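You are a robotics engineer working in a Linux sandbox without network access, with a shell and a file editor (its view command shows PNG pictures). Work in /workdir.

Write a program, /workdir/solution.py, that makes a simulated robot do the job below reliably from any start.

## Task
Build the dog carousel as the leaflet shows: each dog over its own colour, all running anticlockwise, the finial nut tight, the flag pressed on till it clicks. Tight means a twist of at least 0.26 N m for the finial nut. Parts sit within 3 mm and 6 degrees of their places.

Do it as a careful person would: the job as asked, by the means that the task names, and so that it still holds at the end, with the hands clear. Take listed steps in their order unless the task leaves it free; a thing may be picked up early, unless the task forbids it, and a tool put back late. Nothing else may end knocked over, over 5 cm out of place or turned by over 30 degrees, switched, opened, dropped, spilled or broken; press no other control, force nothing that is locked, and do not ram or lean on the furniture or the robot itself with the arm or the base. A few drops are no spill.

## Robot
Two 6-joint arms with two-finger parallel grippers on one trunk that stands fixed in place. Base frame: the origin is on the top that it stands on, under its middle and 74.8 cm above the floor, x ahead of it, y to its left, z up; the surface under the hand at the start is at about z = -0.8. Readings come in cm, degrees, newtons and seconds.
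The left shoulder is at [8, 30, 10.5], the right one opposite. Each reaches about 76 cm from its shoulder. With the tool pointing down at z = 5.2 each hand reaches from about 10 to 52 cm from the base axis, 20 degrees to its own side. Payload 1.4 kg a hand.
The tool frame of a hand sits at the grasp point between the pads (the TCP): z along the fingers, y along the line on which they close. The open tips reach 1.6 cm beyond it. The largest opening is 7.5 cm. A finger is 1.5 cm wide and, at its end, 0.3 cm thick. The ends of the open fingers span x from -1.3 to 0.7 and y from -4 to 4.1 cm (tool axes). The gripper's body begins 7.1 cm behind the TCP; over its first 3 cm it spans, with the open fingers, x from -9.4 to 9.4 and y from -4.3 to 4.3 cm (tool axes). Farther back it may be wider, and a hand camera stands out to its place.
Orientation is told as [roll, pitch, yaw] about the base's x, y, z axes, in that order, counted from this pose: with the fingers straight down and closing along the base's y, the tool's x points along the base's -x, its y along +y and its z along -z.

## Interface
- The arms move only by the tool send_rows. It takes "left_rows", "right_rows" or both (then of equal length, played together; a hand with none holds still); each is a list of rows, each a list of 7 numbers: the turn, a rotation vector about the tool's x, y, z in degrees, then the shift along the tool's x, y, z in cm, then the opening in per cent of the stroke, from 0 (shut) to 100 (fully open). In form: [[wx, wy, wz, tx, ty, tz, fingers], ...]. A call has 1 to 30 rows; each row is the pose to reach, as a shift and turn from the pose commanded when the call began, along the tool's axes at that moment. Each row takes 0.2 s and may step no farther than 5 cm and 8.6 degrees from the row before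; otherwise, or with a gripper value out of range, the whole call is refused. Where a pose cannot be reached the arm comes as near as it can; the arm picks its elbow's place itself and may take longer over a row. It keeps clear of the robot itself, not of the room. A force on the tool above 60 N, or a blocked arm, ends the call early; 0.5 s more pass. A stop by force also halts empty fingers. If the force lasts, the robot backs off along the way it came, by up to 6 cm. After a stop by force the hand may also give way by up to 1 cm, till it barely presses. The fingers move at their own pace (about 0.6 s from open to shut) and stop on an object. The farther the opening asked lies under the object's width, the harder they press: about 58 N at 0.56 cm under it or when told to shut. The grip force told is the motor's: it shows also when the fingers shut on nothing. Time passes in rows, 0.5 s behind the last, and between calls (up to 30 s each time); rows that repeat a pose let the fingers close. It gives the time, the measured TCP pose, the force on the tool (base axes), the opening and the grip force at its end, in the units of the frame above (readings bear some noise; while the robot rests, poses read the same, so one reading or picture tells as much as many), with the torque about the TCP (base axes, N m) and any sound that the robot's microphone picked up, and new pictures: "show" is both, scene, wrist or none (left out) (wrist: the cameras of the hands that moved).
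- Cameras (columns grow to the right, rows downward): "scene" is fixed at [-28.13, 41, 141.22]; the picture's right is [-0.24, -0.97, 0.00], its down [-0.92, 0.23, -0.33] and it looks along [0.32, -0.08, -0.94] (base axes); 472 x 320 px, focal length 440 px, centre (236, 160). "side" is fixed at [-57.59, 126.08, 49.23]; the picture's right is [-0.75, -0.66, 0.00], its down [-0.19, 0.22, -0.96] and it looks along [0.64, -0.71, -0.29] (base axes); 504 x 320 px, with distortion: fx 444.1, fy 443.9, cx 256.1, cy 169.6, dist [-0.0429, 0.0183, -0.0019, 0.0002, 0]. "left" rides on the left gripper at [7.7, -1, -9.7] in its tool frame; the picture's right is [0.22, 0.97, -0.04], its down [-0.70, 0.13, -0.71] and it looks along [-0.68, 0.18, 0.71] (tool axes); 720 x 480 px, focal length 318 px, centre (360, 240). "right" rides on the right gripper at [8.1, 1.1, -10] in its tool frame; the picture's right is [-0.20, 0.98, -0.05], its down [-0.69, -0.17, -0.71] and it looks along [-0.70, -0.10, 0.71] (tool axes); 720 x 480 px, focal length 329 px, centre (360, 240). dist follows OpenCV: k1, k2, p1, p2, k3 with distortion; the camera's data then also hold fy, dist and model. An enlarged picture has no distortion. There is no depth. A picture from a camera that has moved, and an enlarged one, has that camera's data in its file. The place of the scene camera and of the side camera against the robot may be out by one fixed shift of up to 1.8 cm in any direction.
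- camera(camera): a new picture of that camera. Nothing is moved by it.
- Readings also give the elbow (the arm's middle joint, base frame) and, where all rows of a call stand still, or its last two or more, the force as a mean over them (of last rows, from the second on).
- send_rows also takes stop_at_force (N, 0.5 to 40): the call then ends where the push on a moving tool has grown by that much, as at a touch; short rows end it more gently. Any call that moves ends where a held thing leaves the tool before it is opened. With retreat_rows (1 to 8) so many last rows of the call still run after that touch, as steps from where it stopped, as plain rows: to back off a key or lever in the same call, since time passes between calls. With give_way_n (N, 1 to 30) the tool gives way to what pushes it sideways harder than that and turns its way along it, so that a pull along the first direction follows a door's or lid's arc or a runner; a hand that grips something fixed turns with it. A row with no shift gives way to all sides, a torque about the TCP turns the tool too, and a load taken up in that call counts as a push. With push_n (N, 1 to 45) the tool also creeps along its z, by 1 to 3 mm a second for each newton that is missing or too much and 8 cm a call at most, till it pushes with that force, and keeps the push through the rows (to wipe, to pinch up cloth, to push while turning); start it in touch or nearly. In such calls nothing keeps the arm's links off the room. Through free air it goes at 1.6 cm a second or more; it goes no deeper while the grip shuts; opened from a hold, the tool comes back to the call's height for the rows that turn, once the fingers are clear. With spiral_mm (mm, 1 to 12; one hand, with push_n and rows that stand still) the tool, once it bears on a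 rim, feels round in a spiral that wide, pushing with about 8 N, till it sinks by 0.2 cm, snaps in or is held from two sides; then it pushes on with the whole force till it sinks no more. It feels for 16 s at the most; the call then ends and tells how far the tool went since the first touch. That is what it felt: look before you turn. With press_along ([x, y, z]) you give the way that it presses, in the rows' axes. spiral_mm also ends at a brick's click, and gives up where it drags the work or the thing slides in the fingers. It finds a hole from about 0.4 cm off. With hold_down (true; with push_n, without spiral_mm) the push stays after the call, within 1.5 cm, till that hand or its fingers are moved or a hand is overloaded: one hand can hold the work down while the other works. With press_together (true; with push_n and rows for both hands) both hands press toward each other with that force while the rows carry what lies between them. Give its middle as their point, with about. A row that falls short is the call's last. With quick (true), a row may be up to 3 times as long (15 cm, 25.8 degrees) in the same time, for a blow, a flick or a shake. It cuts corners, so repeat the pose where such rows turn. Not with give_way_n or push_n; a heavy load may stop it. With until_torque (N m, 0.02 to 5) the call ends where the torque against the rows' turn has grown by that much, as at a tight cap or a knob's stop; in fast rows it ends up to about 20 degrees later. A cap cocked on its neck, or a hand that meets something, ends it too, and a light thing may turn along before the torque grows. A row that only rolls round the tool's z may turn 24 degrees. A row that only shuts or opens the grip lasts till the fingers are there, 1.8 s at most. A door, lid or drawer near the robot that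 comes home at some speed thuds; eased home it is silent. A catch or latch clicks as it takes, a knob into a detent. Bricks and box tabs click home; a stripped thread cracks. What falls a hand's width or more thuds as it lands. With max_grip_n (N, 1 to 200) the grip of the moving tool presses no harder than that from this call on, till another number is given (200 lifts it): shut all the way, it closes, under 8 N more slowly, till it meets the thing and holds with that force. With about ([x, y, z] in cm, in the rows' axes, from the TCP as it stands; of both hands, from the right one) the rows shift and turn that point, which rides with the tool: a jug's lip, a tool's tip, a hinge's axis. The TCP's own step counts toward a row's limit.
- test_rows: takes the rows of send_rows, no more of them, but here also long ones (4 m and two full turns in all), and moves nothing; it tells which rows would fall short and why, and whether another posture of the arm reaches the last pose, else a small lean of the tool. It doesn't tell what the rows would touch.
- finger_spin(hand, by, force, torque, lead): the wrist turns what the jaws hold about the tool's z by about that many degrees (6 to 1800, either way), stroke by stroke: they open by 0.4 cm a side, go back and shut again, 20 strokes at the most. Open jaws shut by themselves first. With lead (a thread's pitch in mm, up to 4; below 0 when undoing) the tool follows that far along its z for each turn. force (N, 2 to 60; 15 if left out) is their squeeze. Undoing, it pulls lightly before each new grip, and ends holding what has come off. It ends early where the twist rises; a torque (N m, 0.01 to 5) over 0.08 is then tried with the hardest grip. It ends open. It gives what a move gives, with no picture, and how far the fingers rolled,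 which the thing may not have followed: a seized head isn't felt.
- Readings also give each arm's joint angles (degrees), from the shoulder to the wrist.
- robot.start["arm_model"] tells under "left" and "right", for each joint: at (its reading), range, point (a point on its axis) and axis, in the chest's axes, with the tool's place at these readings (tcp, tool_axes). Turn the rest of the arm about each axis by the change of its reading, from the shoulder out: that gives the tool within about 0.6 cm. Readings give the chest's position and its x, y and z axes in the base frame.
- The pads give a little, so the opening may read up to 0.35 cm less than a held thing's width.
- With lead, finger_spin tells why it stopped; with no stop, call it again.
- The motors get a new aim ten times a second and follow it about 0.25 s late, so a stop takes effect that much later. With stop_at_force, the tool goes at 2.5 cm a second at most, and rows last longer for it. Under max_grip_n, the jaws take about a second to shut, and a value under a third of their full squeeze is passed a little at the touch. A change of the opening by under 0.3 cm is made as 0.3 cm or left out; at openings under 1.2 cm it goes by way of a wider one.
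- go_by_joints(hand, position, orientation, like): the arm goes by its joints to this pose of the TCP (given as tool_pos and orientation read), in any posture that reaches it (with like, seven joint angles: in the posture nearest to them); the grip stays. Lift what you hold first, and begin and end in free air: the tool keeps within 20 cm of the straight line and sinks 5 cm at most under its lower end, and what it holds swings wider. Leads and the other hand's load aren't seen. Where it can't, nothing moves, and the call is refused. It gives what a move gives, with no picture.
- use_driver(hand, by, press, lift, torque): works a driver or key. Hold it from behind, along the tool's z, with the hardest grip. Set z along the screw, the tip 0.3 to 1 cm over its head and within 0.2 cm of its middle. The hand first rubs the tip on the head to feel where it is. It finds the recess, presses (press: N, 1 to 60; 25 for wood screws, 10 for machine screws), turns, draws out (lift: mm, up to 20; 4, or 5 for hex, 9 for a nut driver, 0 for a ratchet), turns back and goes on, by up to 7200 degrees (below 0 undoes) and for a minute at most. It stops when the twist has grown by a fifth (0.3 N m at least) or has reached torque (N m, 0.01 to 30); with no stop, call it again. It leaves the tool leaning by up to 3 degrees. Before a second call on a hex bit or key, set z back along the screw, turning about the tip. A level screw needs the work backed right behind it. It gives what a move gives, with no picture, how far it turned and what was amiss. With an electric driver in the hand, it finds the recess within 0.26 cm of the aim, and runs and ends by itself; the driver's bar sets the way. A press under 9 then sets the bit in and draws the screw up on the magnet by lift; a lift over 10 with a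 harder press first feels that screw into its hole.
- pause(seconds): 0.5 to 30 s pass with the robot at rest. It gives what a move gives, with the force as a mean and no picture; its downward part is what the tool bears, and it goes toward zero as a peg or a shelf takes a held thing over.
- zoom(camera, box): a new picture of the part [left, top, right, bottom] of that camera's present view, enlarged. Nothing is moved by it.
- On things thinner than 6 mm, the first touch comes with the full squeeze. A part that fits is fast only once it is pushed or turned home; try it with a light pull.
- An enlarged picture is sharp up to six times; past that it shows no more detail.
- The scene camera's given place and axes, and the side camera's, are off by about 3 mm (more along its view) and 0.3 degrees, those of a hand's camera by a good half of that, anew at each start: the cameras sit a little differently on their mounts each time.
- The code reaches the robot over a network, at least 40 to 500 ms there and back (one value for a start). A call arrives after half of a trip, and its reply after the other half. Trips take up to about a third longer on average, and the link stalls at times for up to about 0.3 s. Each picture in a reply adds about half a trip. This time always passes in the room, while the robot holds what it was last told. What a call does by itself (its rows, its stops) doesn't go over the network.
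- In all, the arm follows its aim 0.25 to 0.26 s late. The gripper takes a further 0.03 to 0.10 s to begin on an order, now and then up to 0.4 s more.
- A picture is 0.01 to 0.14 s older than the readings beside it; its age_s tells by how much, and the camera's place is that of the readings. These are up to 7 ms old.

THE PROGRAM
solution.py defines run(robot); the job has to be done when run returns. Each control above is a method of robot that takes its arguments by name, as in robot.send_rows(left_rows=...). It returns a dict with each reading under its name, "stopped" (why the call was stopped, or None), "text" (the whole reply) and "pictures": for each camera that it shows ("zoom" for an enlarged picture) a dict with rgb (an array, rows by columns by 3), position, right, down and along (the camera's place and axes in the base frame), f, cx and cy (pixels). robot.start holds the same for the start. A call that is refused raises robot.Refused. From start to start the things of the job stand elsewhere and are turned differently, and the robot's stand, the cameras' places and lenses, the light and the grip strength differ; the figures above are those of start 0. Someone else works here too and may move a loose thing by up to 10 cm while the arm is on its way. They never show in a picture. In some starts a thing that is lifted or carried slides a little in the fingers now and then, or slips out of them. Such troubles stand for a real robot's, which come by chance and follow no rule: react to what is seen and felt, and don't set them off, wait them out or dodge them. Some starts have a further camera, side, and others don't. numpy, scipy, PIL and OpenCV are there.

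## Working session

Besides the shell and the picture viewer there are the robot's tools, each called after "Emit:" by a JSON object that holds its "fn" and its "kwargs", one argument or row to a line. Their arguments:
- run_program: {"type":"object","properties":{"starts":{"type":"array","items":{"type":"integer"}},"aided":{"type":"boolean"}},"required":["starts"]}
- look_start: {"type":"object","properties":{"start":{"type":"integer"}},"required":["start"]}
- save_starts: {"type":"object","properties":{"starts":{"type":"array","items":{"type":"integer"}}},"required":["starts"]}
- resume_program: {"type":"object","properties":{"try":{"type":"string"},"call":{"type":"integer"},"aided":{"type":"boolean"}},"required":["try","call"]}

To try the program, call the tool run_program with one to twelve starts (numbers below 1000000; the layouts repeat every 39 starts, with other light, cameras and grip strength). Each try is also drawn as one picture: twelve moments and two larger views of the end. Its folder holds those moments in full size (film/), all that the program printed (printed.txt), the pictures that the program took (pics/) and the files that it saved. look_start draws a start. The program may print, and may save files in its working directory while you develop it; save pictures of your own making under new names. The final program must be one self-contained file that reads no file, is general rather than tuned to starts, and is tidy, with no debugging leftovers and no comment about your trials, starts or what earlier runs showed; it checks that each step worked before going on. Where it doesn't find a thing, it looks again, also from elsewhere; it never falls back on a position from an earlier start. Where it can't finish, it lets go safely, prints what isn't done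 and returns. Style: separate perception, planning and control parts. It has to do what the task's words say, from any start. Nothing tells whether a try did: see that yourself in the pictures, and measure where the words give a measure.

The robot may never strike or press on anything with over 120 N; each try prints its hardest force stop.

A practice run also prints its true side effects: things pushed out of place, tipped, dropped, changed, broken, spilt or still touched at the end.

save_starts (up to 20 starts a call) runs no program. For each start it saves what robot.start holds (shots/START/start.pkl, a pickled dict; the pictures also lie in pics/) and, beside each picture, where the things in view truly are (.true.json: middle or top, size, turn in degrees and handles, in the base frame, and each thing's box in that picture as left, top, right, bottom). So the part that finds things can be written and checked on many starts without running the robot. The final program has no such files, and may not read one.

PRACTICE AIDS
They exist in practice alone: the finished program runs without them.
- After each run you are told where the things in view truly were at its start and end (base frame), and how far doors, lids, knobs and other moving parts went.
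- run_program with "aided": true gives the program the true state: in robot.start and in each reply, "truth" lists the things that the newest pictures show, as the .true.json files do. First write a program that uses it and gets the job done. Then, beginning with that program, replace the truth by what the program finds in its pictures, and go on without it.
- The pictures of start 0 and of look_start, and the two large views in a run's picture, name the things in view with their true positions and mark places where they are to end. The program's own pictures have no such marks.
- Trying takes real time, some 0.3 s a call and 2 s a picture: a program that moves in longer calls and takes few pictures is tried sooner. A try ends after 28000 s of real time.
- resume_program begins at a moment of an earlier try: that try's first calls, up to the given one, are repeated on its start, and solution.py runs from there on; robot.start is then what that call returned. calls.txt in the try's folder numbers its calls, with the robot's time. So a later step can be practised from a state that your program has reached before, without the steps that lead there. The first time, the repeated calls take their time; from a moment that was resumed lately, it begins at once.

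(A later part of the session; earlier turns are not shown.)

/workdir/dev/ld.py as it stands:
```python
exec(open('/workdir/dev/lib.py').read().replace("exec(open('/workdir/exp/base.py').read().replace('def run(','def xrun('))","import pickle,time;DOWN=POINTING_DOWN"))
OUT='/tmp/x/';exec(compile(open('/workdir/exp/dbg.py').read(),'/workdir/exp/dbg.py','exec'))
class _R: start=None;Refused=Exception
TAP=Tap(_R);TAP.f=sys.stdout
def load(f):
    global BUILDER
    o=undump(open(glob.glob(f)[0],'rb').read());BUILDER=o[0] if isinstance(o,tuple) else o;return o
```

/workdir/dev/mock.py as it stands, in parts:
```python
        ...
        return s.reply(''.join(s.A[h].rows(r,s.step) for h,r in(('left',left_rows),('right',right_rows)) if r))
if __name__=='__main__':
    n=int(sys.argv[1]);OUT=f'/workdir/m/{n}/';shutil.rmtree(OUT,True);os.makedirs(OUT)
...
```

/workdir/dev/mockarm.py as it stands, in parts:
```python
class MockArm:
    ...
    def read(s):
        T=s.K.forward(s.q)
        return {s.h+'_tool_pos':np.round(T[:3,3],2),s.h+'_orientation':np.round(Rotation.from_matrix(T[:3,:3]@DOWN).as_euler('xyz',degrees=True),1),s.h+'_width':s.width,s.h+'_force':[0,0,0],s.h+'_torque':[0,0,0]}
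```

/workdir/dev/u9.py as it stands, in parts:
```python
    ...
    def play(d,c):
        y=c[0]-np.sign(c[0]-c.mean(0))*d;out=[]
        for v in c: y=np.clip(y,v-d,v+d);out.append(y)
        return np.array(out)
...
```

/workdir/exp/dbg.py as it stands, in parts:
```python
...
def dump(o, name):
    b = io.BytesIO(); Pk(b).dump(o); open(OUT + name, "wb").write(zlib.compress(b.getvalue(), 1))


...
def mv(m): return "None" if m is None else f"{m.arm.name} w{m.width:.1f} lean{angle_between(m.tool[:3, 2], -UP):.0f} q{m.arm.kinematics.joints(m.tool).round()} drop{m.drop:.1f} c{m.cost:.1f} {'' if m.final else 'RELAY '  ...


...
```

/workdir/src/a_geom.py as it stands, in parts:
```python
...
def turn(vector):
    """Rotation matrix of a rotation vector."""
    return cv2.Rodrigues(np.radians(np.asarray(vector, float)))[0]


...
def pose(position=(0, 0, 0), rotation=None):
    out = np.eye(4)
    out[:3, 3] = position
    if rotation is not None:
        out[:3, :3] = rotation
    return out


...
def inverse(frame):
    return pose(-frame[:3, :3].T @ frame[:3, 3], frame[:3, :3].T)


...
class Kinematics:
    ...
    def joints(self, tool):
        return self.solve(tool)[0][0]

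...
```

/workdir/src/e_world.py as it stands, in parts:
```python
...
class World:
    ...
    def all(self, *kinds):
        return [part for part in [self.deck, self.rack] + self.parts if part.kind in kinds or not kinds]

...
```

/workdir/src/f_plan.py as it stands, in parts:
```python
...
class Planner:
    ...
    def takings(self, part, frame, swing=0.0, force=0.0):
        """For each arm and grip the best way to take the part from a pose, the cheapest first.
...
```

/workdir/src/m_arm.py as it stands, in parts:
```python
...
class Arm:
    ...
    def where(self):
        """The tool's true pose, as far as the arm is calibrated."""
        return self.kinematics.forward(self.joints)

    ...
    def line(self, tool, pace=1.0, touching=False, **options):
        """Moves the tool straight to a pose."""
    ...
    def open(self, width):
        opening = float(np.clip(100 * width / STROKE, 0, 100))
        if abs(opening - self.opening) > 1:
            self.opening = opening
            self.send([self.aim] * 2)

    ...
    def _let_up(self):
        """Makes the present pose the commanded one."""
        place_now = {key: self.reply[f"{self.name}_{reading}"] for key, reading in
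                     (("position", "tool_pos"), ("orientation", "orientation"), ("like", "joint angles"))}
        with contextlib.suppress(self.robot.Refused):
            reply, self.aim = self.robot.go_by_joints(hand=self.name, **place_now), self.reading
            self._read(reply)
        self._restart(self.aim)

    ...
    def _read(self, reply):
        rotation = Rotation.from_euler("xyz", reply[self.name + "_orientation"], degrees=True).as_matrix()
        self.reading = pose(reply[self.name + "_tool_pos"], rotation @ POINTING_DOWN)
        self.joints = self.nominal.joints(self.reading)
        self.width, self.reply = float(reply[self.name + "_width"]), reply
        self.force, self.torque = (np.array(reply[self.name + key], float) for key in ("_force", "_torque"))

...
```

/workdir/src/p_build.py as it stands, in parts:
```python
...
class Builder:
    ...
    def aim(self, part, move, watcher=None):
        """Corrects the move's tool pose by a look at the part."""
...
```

View /workdir/v/a.png

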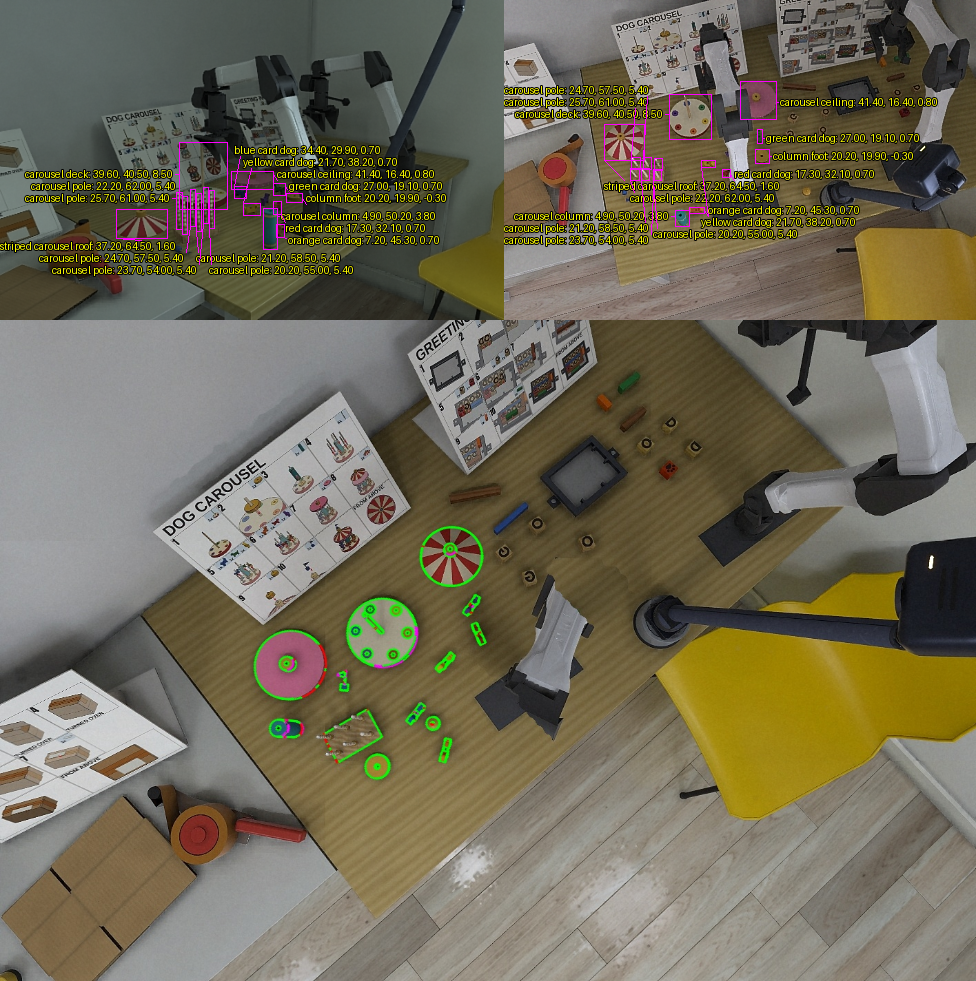

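```bash
cd /workdir && export OMP_NUM_THREADS=1 && python3 - <<'E'
import json,numpy as np
np.set_printoptions(precision=1,suppress=True)
def ray(n,u,v):
    d=json.load(open(f'start0/pics/000_{n}.json'));d=d.get('camera',d)
    if isinstance(d,str): d=json.load(open(f'start0/pics/000_{n}.json'))
    return np.array(d['position']),np.array(d['along'])+np.array(d['right'])*(u-d['cx'])/d['f']+np.array(d['down'])*(v-d['cy'])/d['f']
for n,pts in (('side',[(400,165),(428,85),(455,12)]),('scene',[(336,193),(370,190),(400,187),(426,172)])):
    for u,v in pts:
        p,r=ray(n,u,v);print(n,p+r*(-p[1]/r[1]))
E
for s in 1 2 3 5; do echo == $s; dev/lg runs/030_start$s 'inspect (red|blue|green|yellow|orange|purple)' 120 | sed -E 's/ d\[.*\] seat/ seat/' | tr '\n' ';'; echo; done; sed -n 1,140p src/c_search.py
```

```text
side [-4.1  0.  11. ]
side [-9.9  0.  35.5]
side [-14.8   0.   54.6]
scene [0.3 0.  1.5]
scene [-7.1  0.  31.4]
scene [-11.4   0.   49. ]
scene [-12.3   0.   62.1]
== 1
602 inspect blue .88 n82 g1 p2 seat[-.59 -.03];737 inspect green .77 n98 g1 p2 seat[.18 -.03];789 inspect yellow .79 n133 g1 p2 seat[-.05 -.03];846 inspect orange .78 n149 g1 p2 seat[-.51 -.02];903 inspect red .89 n94 g1 p2 seat[.39 -.03];961 inspect purple .75 n64 g1 p2 seat[.59 -.02];
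== 2
560 inspect blue .90 n94 g1 p2 seat[.45 -.04];615 inspect green .83 n112 g1 p2 seat[.25 -.01];676 inspect yellow .85 n92 g1 p2 seat[.09 -.03];733 inspect orange .97 n90 g1 p2 seat[-.48 -.04];785 inspect red .96 n89 g1 p2 seat[-.31 -.03];838 inspect purple .64 n89 g1 p2 seat[-.6 -.02];
== 3
649 inspect blue .82 n67 g1 p2 seat[.06 -.03];696 inspect green .81 n144 g1 p2 seat[.12 -.01];773 inspect yellow .72 n157 g1 p2 seat[-.35 -.02];861 inspect orange .92 n119 g1 p2 seat[.05 -.03];974 inspect red .83 n104 g1 p2 seat[-. -.04];1031 inspect purple .67 n90 g1 p2 seat[-.6 -.02];
== 5
556 inspect blue .80 n85 g1 p2 seat[.38 -.03];651 inspect green .74 n72 g1 p2 seat[.88 -.05];704 inspect yellow .44 n98 g1 p2 seat[.64 -.04];760 inspect orange .91 n77 g1 p2 seat[-1.14 -.05];819 inspect red .86 n49 g1 p1 seat[.53 -.05];873 inspect purple .80 n122 g1 p2 seat[-4.8 -.04];


# ======================================================================================
# Perception: searching the table
# ======================================================================================

class Plan:
    """A grid over the table onto which a picture can be laid as seen from above."""

    def __init__(self, picture, low, high, cell):
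        self.picture, self.low, self.cell = picture, np.array(low, float), cell
        self.shape = tuple(np.ceil((np.array(high) - self.low) / cell).astype(int))

    def lay(self, image, z):
        corners = np.float32([[0, 0], [0, 50], [50, 0], [50, 50]])
        pixels = self.picture.project(self.point(corners[:, ::-1], z))[0]
        warp = cv2.getPerspectiveTransform(corners, np.float32(pixels))
        return cv2.warpPerspective(np.float32(image), warp, self.shape[::-1], flags=cv2.WARP_INVERSE_MAP | 1)

    def point(self, index, z):
        return np.insert(self.low + np.asarray(index, float) * self.cell, 2, z, axis=-1)

    def fetched(self, layer, offset):
        """The layer's values at a fixed offset from each cell."""
        shift = np.float32([[1, 0, -offset[1] / self.cell], [0, 1, -offset[0] / self.cell]])
        return cv2.warpAffine(layer, shift, self.shape[::-1], flags=cv2.INTER_NEAREST)

    def blurred(self, layer, width):
        return cv2.GaussianBlur(layer, (0, 0), width / self.cell)

    def peaks(self, scores, angles, z, count):
        """The best few separate poses, from one score layer for each angle."""
        best, angle = np.full(self.shape, -np.inf, np.float32), np.zeros(self.shape, np.float32)
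        for score, own in zip(scores, angles):
            angle[score > best] = own
            best = np.maximum(best, score)
        for _ in range(count):
            at = np.unravel_index(best.argmax(), self.shape)
            yield pose(self.point(at, z)) @ spin(angle[at])
            cv2.circle(best, (int(at[1]), int(at[0])), int(3 / self.cell), -1e9, -1)


def disc(radius):
    return cv2.getStructuringElement(cv2.MORPH_ELLIPSE, (2 * int(radius) + 1,) * 2)


def stitched(whole, tiles, factor):
    """The data of one large picture made of a camera's whole view and enlarged parts of it."""
    rgb = cv2.resize(np.float32(whole["rgb"]), None, fx=factor, fy=factor, interpolation=cv2.INTER_LINEAR)
    out = {**whole, "rgb": rgb, **{key: whole[key] * factor for key in ("f", "cx", "cy")}}
    for tile in tiles:
        k = out["f"] / tile["f"]
        x, y = (out[key] - 0.5 - k * (tile[key] - 0.5) for key in ("cx", "cy"))
        patch, warp = np.float32(tile["rgb"]), np.float32([[k, 0, x], [0, k, y]])
        under = cv2.warpAffine(rgb, warp, patch.shape[1::-1], flags=cv2.WARP_INVERSE_MAP)
        patch *= np.median((under[::4, ::4] + 1) / (patch[::4, ::4] + 1), (0, 1))
        cv2.warpAffine(patch, warp, rgb.shape[1::-1], rgb, borderMode=cv2.BORDER_TRANSPARENT)
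    return out


def rack_figures(frame, scale, links, holes):
    poles = [Figure("pole", frame @ pose(hole * scale), scale, links) for hole in holes]
    return [Figure("rack", frame, scale, links)] + poles


def alike(name):
    """Bit mask of the paints that may be mistaken for this one."""
    def near(a, b):
        if "stripes" in (a, b):
            return a == b or any(near(a if b == "stripes" else b, other) for other in ("red", "cream"))
        (hue, coloured, _), (other_hue, other_coloured, _) = PAINTS[a], PAINTS[b]
        return abs(wrap(hue - other_hue)) < 45 if coloured and other_coloured else coloured == other_coloured
    return sum(1 << PAINT[other] for other in PAINTS if near(name, other))


class Search:
    """Looks for things in one picture of the table."""

    def __init__(self, picture, table, low, high, hidden=None):
        self.picture, self.table, self.low, self.high = picture, table, low, high
        self.eye = picture.now()[:3, 3]
        self.sharpness = picture.f / picture.project(picture.on_level(picture.size / 2, table))[1]
        self.colours = picture.colours(cv2.GaussianBlur(picture.rgb, (0, 0), 0.8))
        self.likeness = functools.cache(lambda name: np.float32(picture.palette.likeness(PAINT[name], *self.colours)))
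        self.taken = np.zeros(picture.rgb.shape[:2], np.int32) if hidden is None else -np.int32(hidden)
        self.known, self.walls = [], []

    def like(self, name):
        """How well each pixel suits a paint that no known thing accounts for."""
        return self.likeness(name) * (self.taken & alike(name) == 0)

    def take(self, figures):
        """Marks things as known, so that nothing else is taken for them."""
        for figure in figures:
            self.known.append(Figure(figure.kind, figure.now(), figure.size(), fitted=False))
            pixels, depth = self.picture.project(place(figure.now(), outline_points(figure.kind) * figure.size()))
            low, high = np.clip([pixels.min(0) - 6, pixels.max(0) + 7], 0, self.picture.size).astype(int)
            grid = np.mgrid[low[0]:high[0]:2, low[1]:high[1]:2].reshape(2, -1).T
            paints = cast([figure], self.eye, self.picture.rays(grid))[1]
            for paint in np.unique(paints[paints != NOTHING]) if depth.min() > 2 else []:
                patch = np.zeros((high - low)[::-1], np.uint8)
                patch[tuple((grid[paints == paint] - low).T[::-1])] = 1
                patch = cv2.dilate(patch, disc(max(2, 0.35 * self.sharpness)))
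                self.taken[low[1]:high[1], low[0]:high[0]] |= np.int32(patch) << paint

    def deck(self, scale, scale_spread):
        plan, z = Plan(self.picture, self.low, self.high, 0.4), self.table + DECK_TOP
        layers = {name: plan.blurred(plan.lay(self.like(name), z), 0.5) for name in DOGS}
        angles = range(0, 360, 8)
        scores = (sum(np.sqrt(plan.fetched(layers[name], RING * scale * heading(angle + 60 * k)) + 1e-4)
                      for k, name in enumerate(DOGS)) for angle in angles)
        decks = [Figure("deck", frame, scale, [Link(frame[:3, 3], [0, 0, 4, 0.4, 0.4, 0, scale_spread])])
                 for frame in plan.peaks(scores, angles, self.table, 3)]
        for deck in decks:
            Fit([self.picture], [deck]).explore(3, 300).refine((5, 3, 2.5))
        deck = max(decks, key=Figure.support)
        return deck if deck.support() > 0.45 else None

    def leaflets(self, deck):
        """Blocks for the sheet that leans behind the deck and for those beside it, found by their lower edges."""
        plan = Plan(self.picture, deck[:2] - 80, deck[:2] + 80, 0.5)
        _, saturation, value = self.colours
        pale = ramp(saturation / hue_of(self.picture.palette.table)[1], 0.7, 0.4) * ramp(value, 0.4, 0.7)
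        layers = plan.lay(np.dstack([pale, self._table_like()]), self.table)
        found = []
        for angle in range(-40, 41, 2):
            square = cv2.warpAffine(layers, cv2.getRotationMatrix2D((160, 160), angle, 1), (320, 320),
                                    flags=cv2.WARP_INVERSE_MAP | cv2.INTER_LINEAR)
            edge = cv2.blur(square[179:222, :, 0] * square[174:217, :, 1], (72, 1), borderType=cv2.BORDER_CONSTANT)
            found += [(edge[row, column], angle, row / 2 + 8.2, column / 2 - 80)
                      for column, row in enumerate(edge.argmax(0))]
        own = max(edge for edge in found if abs(edge[3]) < 14)
        beside = [max((edge for edge in found if side * (edge[3] - own[3]) > 38 and abs(edge[1] - own[1]) <= 8))
                  for side in (-1, 1)]
        frames = [pose(deck) @ spin(angle) @ pose([far, aside, 0], turn([0, 26, 0]))
                  for _, angle, far, aside in [own] + [edge for edge in beside if edge[0] > 0.25]]
        self.walls = [Block(frame @ pose([2, 0, 15]), [2, 22, 15]) for frame in frames]
        return self.walls

    def clutter(self):
```

```bash
cd /workdir && export OMP_NUM_THREADS=1 && cat dev/tr.py; cat > dev/yaw.py <<'E'
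"""yaw.py DIR.. : true yaw errors of the dogs over time, and final placement errors"""
import pickle,sys,numpy as np
DOGS=("red","orange","yellow","green","blue","purple")
for d in sys.argv[1:]:
    L=pickle.load(open(d+'/calls.pkl','rb'));last={};hist={k:[] for k in DOGS}
    for n,name,kw,r in L:
        T={t['name']:t for t in r.get('truth') or []}
        if 'carousel deck' not in T: continue
        D=T['carousel deck']
        for k,c in enumerate(DOGS):
            t=T.get(c+' card dog')
            if not t: continue
            p=np.array(t.get('middle',t.get('top')))-D.get('middle',D.get('top'))
            if np.hypot(*p[:2])>7 or p[2]>0.5: continue
            e=(t['turn']-D['turn']-60*k+180)%360-180
            if not hist[c] or abs(e-hist[c][-1][1])>.7: hist[c].append((n,round(e,1)))
    print(d)
    for c in DOGS: print('  ',c,*[f"{n}:{e:g}" for n,e in hist[c][-9:]])
E
python3 - <<'E'
import pickle
L=pickle.load(open('runs/030_start1/calls.pkl','rb'))
for n,name,kw,r in L[::-1]:
    if r.get('truth'): print(r['truth'][:2]);break
E
```

```text
"""truth changes over a run"""
import pickle,sys,numpy as np
last={}
for n,name,kw,r in pickle.load(open(sys.argv[1]+'/calls.pkl','rb')):
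    for t in r.get('truth') or []:
        k=t['name']
        if 'pole' in k or (len(sys.argv)>2 and not any(w in k for w in sys.argv[2:])):continue
        v=np.array([*t['centre'],t['yaw']/10,t['foot_top_z'][0]])
        if k not in last or np.abs(v-last[k]).max()>.14: print(n,k,t['centre'],t['yaw'],t['foot_top_z']);last[k]=v
[{'name': 'carousel deck', 'centre': [32.4, 48.4, 9.0], 'size': [14.2, 14.2, 18.3], 'yaw': -97.0, 'tilt': 0, 'foot_top_z': [-0.2, 18.1]}, {'name': 'column foot', 'centre': [32.3, 48.3, 2.4], 'size': [4.7, 4.7, 0.9], 'yaw': 139.0, 'tilt': 0, 'foot_top_z': [1.9, 2.8]}]
```

```bash
cd /workdir && export OMP_NUM_THREADS=1 && sed -i "s/np.array(t.get('middle',t.get('top')))-D.get('middle',D.get('top'))/np.array(t['centre'])-D['centre']/; s/t\['turn'\]-D\['turn'\]/t['yaw']-D['yaw']/" dev/yaw.py && python3 dev/yaw.py runs/030_start{1,2,3,5}; for s in 1 5; do dev/lg runs/030_start$s 'ADVANCE' | awk '{printf "%s:%s ",$1,$4}'; echo; done; dev/lg runs/030_start5 . 200 | awk '$1>=819 && $1<=875'; awk '$1>=858 && $1<=873' runs/030_start5/moves.txt | cut -c1-200 | sed -E 's/  +/ /g'
```

```text
runs/030_start1
   red 891:0 899:1 1369:0
   orange 838:0 1250:-1 1351:-2 1449:-3 1634:-4
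   yellow 780:0 1117:1 1120:0 1122:1 1188:0 1399:-1 1400:0 1409:-1
   green 726:0 1124:1 1143:0 1350:-1 1473:-2 1479:-1 1481:-2 1491:-1 1501:-2
   blue 1207:0 1211:1 1216:0 1217:1 1250:0 1251:1 1261:0 1262:1 1515:2
   purple
runs/030_start2
   red 1202:0 1212:1 1222:0 1234:1 1247:0 1260:1 1268:0 1270:1 1282:0
   orange 999:-2 1040:-1 1051:-2 1052:-1 1064:-2 1075:-1 1087:-2 1157:-1 1158:-2
   yellow 1137:-1 1157:0 1202:-1 1212:0 1222:-1 1234:0 1235:-1 1260:0 1268:-1
   green 1051:0 1052:1 1129:0 1157:1 1158:0 1212:1 1222:0 1260:1 1268:0
   blue 1202:-1 1212:0 1222:-1 1259:-2 1260:-1 1268:-2 1270:-1 1284:-2 1292:-1
   purple
runs/030_start3
   red 958:0 963:1 966:0
   orange 850:1
   yellow 770:0
   green 689:0
   blue 644:0
   purple
runs/030_start5
   red 810:1 1128:2 1129:1 1367:0 1368:1 1371:0 1372:1
   orange 1277:-1 1296:0 1354:-1 1365:0 1366:-1 1369:0 1370:-1 1372:0 1374:-1
   yellow 1264:1 1277:0 1296:1 1354:0 1365:1 1366:0 1368:1 1370:0 1372:1
   green 1296:2 1354:1 1365:2 1366:1 1369:2 1370:1 1372:2 1374:1 1421:2
   blue 544:0 1128:1 1160:0 1161:1 1173:0 1296:1 1352:0
   purple
76:foot 154:column 228:pole 276:pole 334:pole 394:pole 450:pole 505:pole 556:blue 602:green 674:green 737:yellow 789:orange 846:red 903:purple 961:ceiling 1028:roof 1084:nut 1128:nut 1529:flag 1555:flag 1608:flag 
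80:foot 135:column 206:pole 257:pole 304:pole 353:pole 400:pole 448:pole 501:blue 556:green 589:green 651:yellow 704:orange 760:red 819:purple 873:ceiling 938:roof 1011:nut 1062:nut 1376:flag 1429:flag 
819 _refit deck .62 n1013 g1 p1 d[. . -.06 -.01 .01 .] hand[.01 -.01 -.17]
819 inspect red .86 n49 g1 p1 d[.91 -.36 .54 -.02 -.05 -.05] seat[.53 -.05]
819 == ADVANCE purple 
819 plan purple [18.38 -8.07 .4]y-132 right w1.1 lean22 q[63. -10. 138. 31. 96. 16.] drop2.0 c2.7 
823 _refit purple .95 n74 g1 p1 d[. . .32 -.1 .06 .] hand[.02 -.02 -.23]
827 _refit purple .83 n86 g1 p1 d[. . -.22 .02 .04 .] hand[-.01 -.01 -.12]
830 shut 1.12 22.5
834 watcher (array([-15., 3., 92., 74., 45., -82.]), array([1.43, 31.82, 8.78]))
836 measure purple .75 n118 g2 p2 d[.18 -.56 .22 .17 .05 .08] deck 369/402[-.38 -.01 -.08] pole 242/302 hand[-.07 .11 -.38]
842 measure purple .69 n123 g1 p2 d[-.23 .42 -.07 -. -.01 .] deck 373/419[. . -.01] pole 235/297 hand[-.07 .08 -.33]
862 lower 14 calls, short -.07 F[5.7 11.2 4.]
869 lower 7 calls, short -.02 F[1.7 3.3 .2]
873 _refit deck .67 n2105 g1 p2 d[. . .09 -.03 .01 .] hand[-.03 .05 -.31]
873 inspect purple .80 n122 g1 p2 d[-.36 .22 -5.01 .02 -.02 -.04] seat[-4.8 -.04]
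873 == ADVANCE ceiling 
873 plan ceiling [44.63 18.8 .4]y0 left w2.8 lean28 q[15. 15. 112. 26. 88. 1.] drop0.7 c0.3 
858 r 1 at [31.75 8.01 12.9 ] trail [0.28 0.2 0.17] err [ 0.5 -0.34 -0.12 0.18 0.09 0.15] F [-2.5 -4.1 -1.5] T [ 0.03 0.01 -0.06] w 1.12
859 r 1 at [31.53 7.94 13.08] trail [-0.04 0.11 -0.18] err [ 0.19 -0.2 0.17 -0.04 0.02 0.33] F [-0.6 -0.9 -0.2] T [-0.04 0.01 -0.06] w 1.12
860 r 1 at [31.65 7.86 13.15] trail [ 0.13 0.01 -0.34] err [-0.02 -0.03 -0.2 0.08 -0.06 0.21] F [-0.8 -1. -1.1] T [ 0.02 -0.01 -0.01] w 1.12
861 r 1 at [31.45 8. 12.83] trail [-0.03 0.13 0.17] err [ 0.03 0.19 0.14 -0.12 0.08 -0.18] F [0.8 2.4 0.7] T [-0.02 -0.02 -0.01] w 1.12
862 r 1 at [31.7 7.84 12.67] trail [ 0.22 -0.04 0.43] err [-0.12 -0.04 -0.14 0.13 -0.08 -0.07] F [ 5.7 11.2 4. ] T [-0.05 0.08 -0.1 ] w 1.12
863 r 2 at [31.51 7.96 12.09] trail [0.02 0.15 0.41] err [-0.32 0.02 0.08 -0.05 0.01 0.01] F [2.1 5. 2.4] T [-0.06 0.03 0.01] w 1.12
864 r 2 at [31.61 7.81 11.27] trail [0.09 0.2 0.64] err [-0.22 0.04 -0.08 0.05 -0.14 -0.23] F [ 1.1 3. -0.2] T [-0.09 0.01 0.01] w 1.12
865 r 2 at [31.51 8. 10.51] trail [-0.01 0.22 0.56] err [-0.02 -0.03 0.1 -0.05 0.04 -0.17] F [2.9 5.9 1.6] T [-0.09 -0.02 0.02] w 1.12
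866 r 2 at [31.61 7.85 9.89] trail [0.14 0.17 0.41] err [-0.22 0.04 -0.08 0.06 -0.1 -0.03] F [2.1 2.4 0.2] T [-0.01 -0.01 0.01] w 1.12
867 r 2 at [31.49 8.02 9.46] trail [0.03 0.18 0.16] err [-0.11 -0.04 0.06 -0.06 0.07 0.16] F [2.7 5.2 1.1] T [-0.05 0.02 0.01] w 1.12
868 r 2 at [31.66 7.88 8.66] trail [0.08 0.14 0.38] err [-0.11 -0.04 -0.14 0.1 -0.07 -0.21] F [3.4 6.3 1.1] T [-0.06 0.03 -0.03] w 1.12
869 r 1 at [31.46 8.01 8.44] trail [-0.05 0.24 0.4 ] err [-0.06 0.17 0.1 -0.1 0.06 -0.02] F [1.7 3.3 0.2] T [ 0. 0.01 -0.04] w 1.12
870 r 2 at [31.42 8.06 8.43] trail [-0.01 0.19 0.41] err F [0.3 1.7 0.1] T [-0.03 0.01 -0.07] w 2.01
871 r 6 at [31.56 7.75 16.29] trail [ 0.2 0.07 -0.52] err [ 0.48 -0.25 -0.02 -0.02 -0.14 0.54] F [-0.5 -0.8 -1. ] T [0.01 0.03 0. ] w 2.01
```

```bash
cd /workdir && export OMP_NUM_THREADS=1 && dev/lg runs/030_start1 . 150 | awk '$1>=1608'; dev/lg runs/030_start5 . 150 | awk '$1>=1429'; grep -nE "^(CAP_|STAFF|NUT_|FLAG|PEG|RING|DOG_|POLE|BEAD|CEIL|ROOF|HUB|DECK|MAST|FOOT|COL)" src/b_shapes.py; python3 dev/tr.py runs/030_start1 flag deck | tail -6; python3 - <<'E'
import pickle
L=pickle.load(open('runs/030_start1/calls.pkl','rb'))
print({t['name'] for n,name,kw,r in L for t in r.get('truth') or [] if 'dog' in t['name']})
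E
```

```text
1608 _refit deck .57 n1190 g1 p2 d[. . -.24 -.04 .02 .] hand[.09 -. .04]
1608 inspect flag .69 n144 g1 p2 d[-.7 -.3 11.34 .01 -. -.14] seat[-51.57 .11]
1608 == ADVANCE flag deck
1608 plan flag [33.34 47.86 19.34]y122t0.8 left w0.6 lean40 q[-21. -2. 90. 72. 124. 47.] drop0.0 c1.8 
1612 watcher (array([50., 49., 38., 56., 49., -107.]), array([15.84, -34.85, 1.1]))
1614 _refit deck .60 n1574 g1 p2 d[. . .2 -.07 .08 .] hand[-.02 .02 .18]
1614 inspect flag .70 n156 g1 p2 d[.69 .4 .63 -. -. .02] seat[-50.94 .12]
1620 _refit deck .60 n1610 g1 p2 d[. . -.01 -.04 .04 .] hand[-. . .16]
1620 inspect flag .71 n149 g1 p2 d[-.09 -.3 -.41 .01 . .] seat[-51.35 .12]
1633 lower 7 calls, short .24 F[2.3 -.8 3.3]
1634 press 3 F[1.9 .8 5.1] T[-.01 .02 -.07] err[-.31 .06 -.17 -.04] 
1635 press 6 F[1.3 .3 5.3] T[.09 -.09 .05] err[-.3 .08 -.16 -.11] 
1636 press 9 F[1.2 2.1 9.2] T[.05 -.14 -.01] err[-.51 .12 -.27 -.18] 
1637 press 12 F[2. .7 13.2] T[.08 -.13 -.02] err[-.43 .09 -.26 -.24] 
1638 press 15 F[.2 .5 13.7] T[.1 -.31 -.04] err[-.61 .04 -.38 -.3] 
1639 press 18 F[1.5 1.4 18.1] T[.06 -.32 -.04] err[-.52 .05 -.42 -.34] 
1640 press 21 F[2.8 .6 20.2] T[.12 -.4 .05] err[-.69 -.04 -.43 -.66] 
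1641 press 24 F[.8 2.8 22.5] T[.17 -.39 -.02] err[-.82 .09 -.48 -.9] 
1642 press 27 F[1.4 1.6 23.9] T[.16 -.58 .01] err[-.75 .05 -.47 -.92] 
1643 press 30 F[3.6 2.4 27.8] T[.1 -.64 -.01] err[-.76 .06 -.53 -.97] 
1644 press 33 F[1.5 2.7 29.] T[.28 -.73 .04] err[-.77 .08 -.57 -1.] 
1645 press 36 F[-.2 1.3 29.5] T[.44 -.8 .1] err[-.78 .07 -.54 -1.05] 
1646 > send_rows heard: snap
1646 press 39 F[-.6 2.2 33.7] T[.27 -1.02 .05] err[-.96 .08 -.62 -1.14] 
1647 press 0 F[-2.9 -.7 1.4] T[.1 -.2 .06] err[.54 -.04 .47 .96] 
1653 END
1429 _refit deck .57 n1067 g1 p2 d[. . -3.45 -.07 .01 .] hand[.02 .04 -.12]
1429 inspect flag .72 n158 g1 p2 d[-.34 .27 5.65 .01 -. -.05] seat[-52.29 .23]
1429 == ADVANCE flag deck
1429 plan flag [32.74 3.44 19.43]y96t0.4 left w0.6 lean35 q[38. 3. 83. 64. 71. -25.] drop0.0 c0.9 
1433 watcher (array([83., -24., 116., 65., 140., 56.]), array([-25.54, -14.76, .83]))
1435 _refit deck .55 n961 g1 p2 d[. . -1.17 .19 .13 .] hand[-.02 -.05 .14]
1435 inspect flag .67 n172 g1 p2 d[.36 .22 .93 .03 .01 -.] seat[-51.36 .23]
1441 _refit deck .58 n1030 g1 p2 d[. . -.1 .01 -.03 .] hand[.01 .01 .09]
1441 inspect flag .70 n176 g1 p2 d[-.32 -.56 -1.24 . -.01 -.01] seat[-52.6 .22]
1459 lower 9 calls, short .18 F[-4.4 2.2 -2.4]
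1460 press 3 F[-2.6 2.8 -.3] T[-.11 -.09 -.1] err[-.1 -.08 -.06 -.03] 
1461 press 6 F[.9 .2 5.6] T[-.06 -.05 -.02] err[.06 -.04 .04 -.1] 
1462 > send_rows heard: snap
1462 press 9 F[-3. .9 3.7] T[.01 .01 .06] err[.01 -.07 .07 -.29] 
1463 press 0 F[-.9 2.5 .4] T[. -.06 -.05] err[-.12 -. -.1 .2] 
1470 END
18:DECK_RADIUS, DECK_TOP, RING, SPOT, SOCKET = 7.5, 2.17, 5.7, 1.2, 0.36
19:MAST_RADIUS, STUD_RADIUS, STUD_BOTTOM, MAST_TOP, BORE = 0.4, 0.29, 18.2, 19.3, 0.43
20:FOOT_RADIUS, FOOT_HEIGHT = 2.49, 0.95
21:COLUMN_RADIUS, COLUMN_HEIGHT = 1.7, 9.57
22:POLE_RADIUS, POLE_LENGTH, POLE_SEAT, BEAD_RADIUS, BEAD_BOTTOM, BEAD_TOP = 0.35, 11.8, 0.5, 0.59, 3.0, 3.95
24:CEILING_RADIUS, CEILING_SEAT, CEILING_TOP, KNOB_RADIUS, KNOB_TOP = 7.5, 1.0, 1.5, 1.48, 3.19
25:ROOF_RADIUS, HUB_RADIUS, HUB_BOTTOM, HUB_TOP = 6.97, 1.29, 3.4, 4.92
26:NUT_RADIUS, NUT_SIDE, NUT_SHOULDER, PEG_RADIUS, NUT_TOP = 1.38, 1.37, 1.68, 0.29, 2.6
27:CAP_RADIUS, CAP_HEIGHT, STAFF_RADIUS, FLAG_TOP = 0.79, 1.3, 0.13, 4.2
29:DOG_HALF, DOG_BELLY, DOG_BACK, DOG_HOLE = 0.6, 0.85, 2.03, 0.37
30:DOG_OUTLINE = [(-1.77, 0), (-1.1, 0), (-1.1, 0.15), (-1.2, 0.33), (-1.14, 0.78), (-1.05, 0.85), (0.89, 0.85),
1 carousel deck [32.3, 48.5, 9.0] -98.0 [-0.2, 18.1]
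1361 carousel deck [32.3, 48.3, 9.0] -99.0 [-0.2, 18.1]
1503 carousel deck [32.3, 48.4, 9.0] -97.0 [-0.2, 18.2]
{'yellow card dog', 'green card dog', 'red card dog', 'orange card dog', 'blue card dog'}
```

```bash
cd /workdir && export OMP_NUM_THREADS=1 && for s in 0 1 2 3 4 5; do dev/lg runs/030_start$s 'plan (red|blue|green|yellow|orange|purple)' 200 | grep -v RELAY | sed -E 's/.*(left|right) (w[0-9.]+ lean[0-9]+).*(drop[0-9.]+ c[0-9.]+).*/\2 \3;/' | tr '\n' ' '; echo; done; cat > /tmp/t.py <<'E'
exec(open('/workdir/dev/ld.py').read())
for f in ('runs/030_start5/k0873*','runs/030_start1/k0961*','runs/030_start2/k0838*'):
    B=load(f);w=B.world
    for d in w.all(*DOGS):
        print(d.kind,[mv(m)+str(inverse(m.hold)[:3,3].round(1)) for m in B.planner.takings(d,d.where())[:1]])
for f in ('runs/030_start5/k1062*','runs/030_start1/k1128*'):
    B=load(f);n=B.world.all('nut')[0]
    for sw in (120,150,180,210): print(sw,[mv(m) for m in B.planner.takings(n,n.where(),sw,16)[:1]])
E
python3 /tmp/t.py
```

```text
w4.6 lean16 drop4.0 c4.2; w1.1 lean22 drop2.0 c3.0; w1.1 lean16 drop2.6 c2.5; w1.1 lean16 drop2.6 c2.7; w4.6 lean20 drop2.0 c6.2; w1.1 lean16 drop2.0 c3.0; 
w1.2 lean22 drop2.7 c3.2; w1.2 lean10 drop4.1 c3.9; w1.2 lean16 drop2.7 c2.3; w1.2 lean16 drop2.7 c2.2; w1.2 lean28 drop2.0 c2.5; w4.8 lean10 drop4.8 c5.4; 
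w4.8 lean22 drop4.7 c4.7; w1.2 lean22 drop2.7 c2.4; w1.2 lean16 drop2.7 c1.9; w4.8 lean34 drop1.4 c4.3; w4.8 lean34 drop1.4 c4.8; w1.2 lean22 drop2.7 c2.9; 
w1.2 lean16 drop2.7 c2.4; 
w1.1 lean16 drop2.7 c2.2; w1.1 lean22 drop2.0 c2.2; w4.6 lean16 drop4.0 c4.5; w1.1 lean16 drop2.7 c3.6; w1.1 lean16 drop2.7 c2.1; w1.1 lean22 drop2.0 c2.7; 
blue []
green []
yellow []
orange []
red []
purple []
blue []
green []
yellow []
orange []
red []
purple []
blue []
green []
yellow []
orange []
red []
purple []
120 ['left w2.6 lean40 q[ 54.   9.  83.  69. 124.  60.] drop0.0 c2.1 ']
150 []
180 []
210 []
120 []
150 []
180 []
210 []
```

```bash
cd /workdir && export OMP_NUM_THREADS=1 && cat > dev/jq.py <<'E'
"""jq.py DIR a b: joint aims vs readings"""
exec(open('/workdir/dev/ld.py').read())
d,a,b=sys.argv[1],int(sys.argv[2]),int(sys.argv[3])
B=load(d+'/k*_end.pk');L=pickle.load(open(d+'/calls.pkl','rb'));prev={}
for n,name,kw,r in L:
    if name!='send_rows':continue
    h='left' if 'left_rows' in kw else 'right';q=np.delete(r[h+'_joint angles'],2)
    if a<=n<=b: print(n,h[0],len(kw[h+'_rows']),r['time_s'],'row',np.array(kw[h+'_rows'][-1][:6]),'dq',q-prev[h],'z',r[h+'_tool_pos'][2],'F',r[h+'_force'])
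    prev[h]=q
print(prev if b>1e8 else '')
E
python3 dev/jq.py runs/030_start5 843 862 | sed -E 's/  +/ /g; s/\[ /[/g; s/([ \[-])0\./\1./g'; awk '$1>=843 && $1<=857' runs/030_start5/moves.txt | sed -E 's/  +/ /g; s/\[ /[/g; s/([ \[-])0\./\1./g; s/ F.*//'
```

```text
843 r 1 1101.6 row [-.15 -.98 .24 .19 .2 .16] dq [.3 -.5 2.4 -1.5 .1 .3] z 12.81 F [7.4, 12.8, 4.9]
844 r 1 1102.4 row [-.6 .17 -.07 -.32 -.15 -.49] dq [-.2 -.3 -.2 .1 . -.1] z 13.18 F [-1.6, -1.7, -3.4]
845 r 1 1103.2 row [.29 .26 -.47 .31 .36 .5 ] dq [.1 .1 -.9 .3 . . ] z 13.52 F [-1.8, -2.9, -1.9]
846 r 1 1103.9 row [.88 -.09 .29 -.09 -.37 .71] dq [-.2 . .1 -.3 . . ] z 13.53 F [-.3, 1.1, 2.3]
847 r 1 1104.7 row [-. .27 -.21 .43 .2 -. ] dq [.3 -.1 1.4 -.5 . . ] z 12.95 F [2.2, 3.7, 1.9]
848 r 1 1105.5 row [.06 -.04 .03 -.4 -.29 -.32] dq [-.2 . -.4 .1 . . ] z 13.06 F [-2.4, -3.4, -3.4]
849 r 1 1106.3 row [-.69 -.45 .35 .17 .33 -.2 ] dq [.1 . .1 -.4 . . ] z 13.07 F [-.1, -.2, -.8]
850 r 1 1107.1 row [.35 .21 .25 -.1 -.39 .08] dq [-.2 -.1 .6 -.2 . . ] z 12.85 F [-.4, 1.3, -.6]
851 r 1 1107.8 row [-.24 . -.51 .33 .29 .02] dq [.2 . .3 -.1 . .1] z 12.73 F [2.7, 3.8, 1.5]
852 r 1 1108.6 row [-.23 .11 -.07 -.16 -.18 .22] dq [-.1 . .5 -.3 . -.1] z 12.56 F [.3, 1.3, -.4]
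853 r 1 1109.4 row [-.24 -.22 -.21 .22 .25 .07] dq [.2 -.2 .6 -.5 . . ] z 12.45 F [1.8, 3.3, 1.6]
854 r 1 1110.2 row [.17 -.11 .53 -.22 -.27 .23] dq [-.2 -.2 1.3 -1. . . ] z 12.0 F [4.1, 8.0, 3.2]
855 r 1 1111.0 row [-.25 -.13 -.33 .3 .27 .12] dq [.2 -.2 .5 -.4 . .1] z 11.85 F [2.2, 2.9, .5]
856 r 1 1111.8 row [.09 -.13 .48 -.2 -.21 .28] dq [-.3 -.6 1.6 -1.5 . -.1] z 11.71 F [4.6, 11.0, 3.7]
857 r 1 1112.6 row [.56 .69 -.72 .45 .23 .22] dq [.3 .1 -.4 .5 . . ] z 11.71 F [-2.0, -3.8, -.3]
858 r 1 1113.4 row [-.27 -.48 .7 -.5 -.01 .25] dq [-.3 . . -.6 . -.1] z 11.77 F [-2.5, -4.1, -1.5]
859 r 1 1114.2 row [.66 .78 -.76 .58 -.07 -.06] dq [.2 . -.5 .9 . . ] z 11.96 F [-.6, -.9, -.2]
860 r 1 1115.0 row [.34 .15 .64 -.2 -.22 .18] dq [-.2 .4 -.8 .6 . .2] z 12.03 F [-.8, -1.0, -1.1]
861 r 1 1115.7 row [-.97 -.3 -.76 .22 .31 -.3 ] dq [.3 -.1 .8 -.6 -.2 -.1] z 11.71 F [.8, 2.4, .7]
862 r 1 1116.6 row [.48 -.75 .59 -.43 -.41 .07] dq [-.3 . .5 -.5 .3 -.1] z 11.55 F [5.7, 11.2, 4.0]

843 r 1 at [31.47 7.87 13.93] trail [.13 .17 .78] err [-.44 .21 -.05 -.11 -.04 -.36]
844 r 1 at [31.55 7.79 14.3 ] trail [.18 .1 .98] err [-.04 .07 -.1 -.02 -.11 .01]
845 r 1 at [31.53 8.01 14.65] trail [.04 .23 .07] err [.38 -.16 .15 -.04 .11 .35]
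846 r 1 at [31.77 7.97 14.66] trail [.21 -.02 -.57] err [.5 -.35 -.12 .2 .07 .36]
847 r 1 at [31.46 7.91 14.07] trail [.09 .16 -.15] err [-.13 .06 .06 -.11 .01 -.22]
848 r 1 at [31.63 7.86 14.19] trail [.23 -.03 .19] err [-.02 -.03 -. .05 -.04 -.11]
849 r 1 at [31.59 8.08 14.2 ] trail [-.02 .04 .29] err [.29 -.18 .11 .02 .17 .15]
850 r 1 at [31.7 7.86 13.98] trail [.06 -.11 .47] err [.07 -.01 -.17 .13 -.05 -.08]
851 r 1 at [31.49 7.94 13.85] trail [-.08 .06 .45] err [-.13 .06 -.04 -.08 .02 .02]
852 r 1 at [31.6 7.84 13.68] trail [.07 .02 .48] err [-.24 .14 -.08 .03 -.08 -.03]
853 r 1 at [31.47 7.97 13.57] trail [-.02 .11 .45] err [-.13 .05 .16 -.1 .05 .03]
854 r 1 at [31.62 7.82 13.12] trail [.16 .05 .77] err [-.24 .14 -.08 .05 -.1 -.31]
855 r 1 at [31.46 7.9 12.97] trail [.05 .2 .7 ] err [-.24 .14 .12 -.11 -.02 -.01]
856 r 1 at [31.69 7.86 12.83] trail [.15 .09 .65] err [.28 -.18 -.19 .12 -.06 . ]
857 r 1 at [31.43 7.9 12.83] trail [.05 .22 .28] err [-.02 -.03 .1 -.14 -.02 .09]
```

```bash
cd /workdir && export OMP_NUM_THREADS=1 && cat > dev/play.py <<'E'
exec(open('/workdir/dev/ld.py').read())
def series(d):
    B=load(d+'/k*_end.pk');L=pickle.load(open(d+'/calls.pkl','rb'));out={}
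    st=pickle.load(open(f"shots/{d.split('start')[1]}/start.pkl",'rb'))
    for A in B.arms:
        A._read(st);aim=A.reading;S=[]
        for n,name,kw,r in L:
            if name=='go_by_joints' and kw['hand']==A.name: aim=A.reading;A._read(r)
            if name!='send_rows' or A.name+'_rows' not in kw:continue
            row=kw[A.name+'_rows'][-1];aim=aim@pose(row[3:6],turn(row[:3]));A._read(r)
            S.append((n,len(kw[A.name+'_rows']),A.nominal.joints(aim),A.joints))
            if r['stopped']: aim=A.reading
        out[A.name]=S
    return out
if __name__=='__main__':
  for d in sys.argv[1:]:
    for h,S in series(d).items():
        S=[s for s in S if s[0]<950]
        a=np.array([s[2] for s in S]);q=np.array([s[3] for s in S]);dq=np.diff(q,axis=0,prepend=q[:1]);t=a-q;res=[]
        for j in range(6):
            ok=(np.abs(dq[1:,j])>.12)&(np.abs(dq[:-1,j])>.12)&(dq[1:,j]*dq[:-1,j]<0)&(np.abs(dq[1:]).max(1)<8)
            p=((t[1:,j]-t[:-1,j])*np.sign(dq[1:,j])/2)[ok]
            res.append(f"{np.median(p):.2f}±{np.subtract(*np.percentile(p,[80,20]))/2:.2f}({len(p)})" if len(p)>2 else '-')
        print(d[5:],h[0],*res)
E
python3 dev/play.py runs/030_start{1,2,3,4,5} runs/017_start9
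```

```text
030_start1 l 0.11±0.03(195) 0.33±0.29(32) 0.20±0.27(49) 0.07±0.26(54) 0.24±0.09(94) 0.19±0.08(77)
030_start1 r 0.13±0.04(8) 0.26±0.12(7) 0.37±0.63(4) 0.36±5.90(3) 0.24±0.04(4) 0.24±17.24(3)
030_start2 l 0.10±0.03(135) 0.35±0.32(29) 0.29±0.16(42) 0.23±0.15(60) 0.22±0.06(115) 0.20±0.07(46)
030_start2 r 0.10±0.03(61) 0.35±0.18(17) 0.29±0.21(28) 0.29±0.16(24) 0.23±0.05(34) 0.18±0.05(39)
030_start3 l 0.11±0.03(203) 0.38±0.29(41) 0.34±0.17(65) 0.27±0.13(94) 0.24±0.08(89) 0.20±0.07(94)
030_start3 r - - 0.22±0.25(3) 0.20±0.13(3) - -
030_start4 l 0.12±0.02(70) 0.36±0.24(6) 0.18±0.19(26) 0.27±0.13(41) 0.24±0.07(19) 0.20±0.05(20)
030_start4 r 0.11±0.02(46) 0.34±0.39(12) 0.28±0.21(17) 0.26±0.13(9) 0.22±0.08(32) 0.17±0.06(48)
030_start5 l 0.12±0.03(108) 0.35±0.07(22) 0.41±0.16(21) 0.30±0.14(36) 0.25±0.06(70) 0.20±0.04(26)
030_start5 r 0.11±0.03(107) 0.35±0.21(14) 0.24±0.16(42) 0.28±0.11(48) 0.23±0.07(62) 0.19±0.05(37)
017_start9 l -0.10±0.10(33) 0.05±0.23(3) -0.07±1.51(8) 0.09±1.30(9) -0.09±0.21(15) -0.00±0.09(7)
017_start9 r - - - - - -
```

```bash
cd /workdir && export OMP_NUM_THREADS=1 && cat > /tmp/t.py <<'E'
__name__='x'
exec(open('/workdir/dev/play.py').read())
R=[]
for d in ['runs/030_start%d'%k for k in (1,2,3,4,5)]:
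    for h,S in series(d).items():
        S=[s for s in S if s[0]<950]
        a=np.array([s[2] for s in S]);q=np.array([s[3] for s in S]);n=np.array([s[1] for s in S])
        R.append((a,q,n))
pickle.dump(R,open('/tmp/R.pk','wb'))
im=np.full((600,1200,3),255,np.uint8)
for j in range(6):
    ox,oy=200+400*(j%3),150+300*(j//3);k=[250,100,100,100,150,150][j]
    cv2.line(im,(ox-190,oy),(ox+190,oy),(200,200,200));cv2.line(im,(ox,oy-140),(ox,oy+140),(200,200,200));cv2.line(im,(ox-140,oy+140),(ox+140,oy-140),(200,200,200))
    for t in (-.5,.5):cv2.line(im,(int(ox+k*t),oy-140),(int(ox+k*t),oy+140),(230,230,230))
    for a,q,n in R:
        last=0;sag=0
        for i in range(1,len(q)):
            dq=q[i,j]-q[i-1,j];x=a[i,j]-q[i-1,j]-sag
            if abs(x*k)<190 and abs(dq*k)<140 and n[i]<=3:
                cv2.circle(im,(int(ox+k*x),int(oy-k*dq)),1,(0,0,255) if n[i]==1 else (255,120,0),-1)
            if abs(dq)>.1 and j: sag=a[i,j]-q[i,j]-np.sign(dq)*[.11,.35,.3,.28,.24,.2][j]
cv2.imwrite('v/a.png',im)
E
python3 /tmp/t.py
```

```text
(no output)
```

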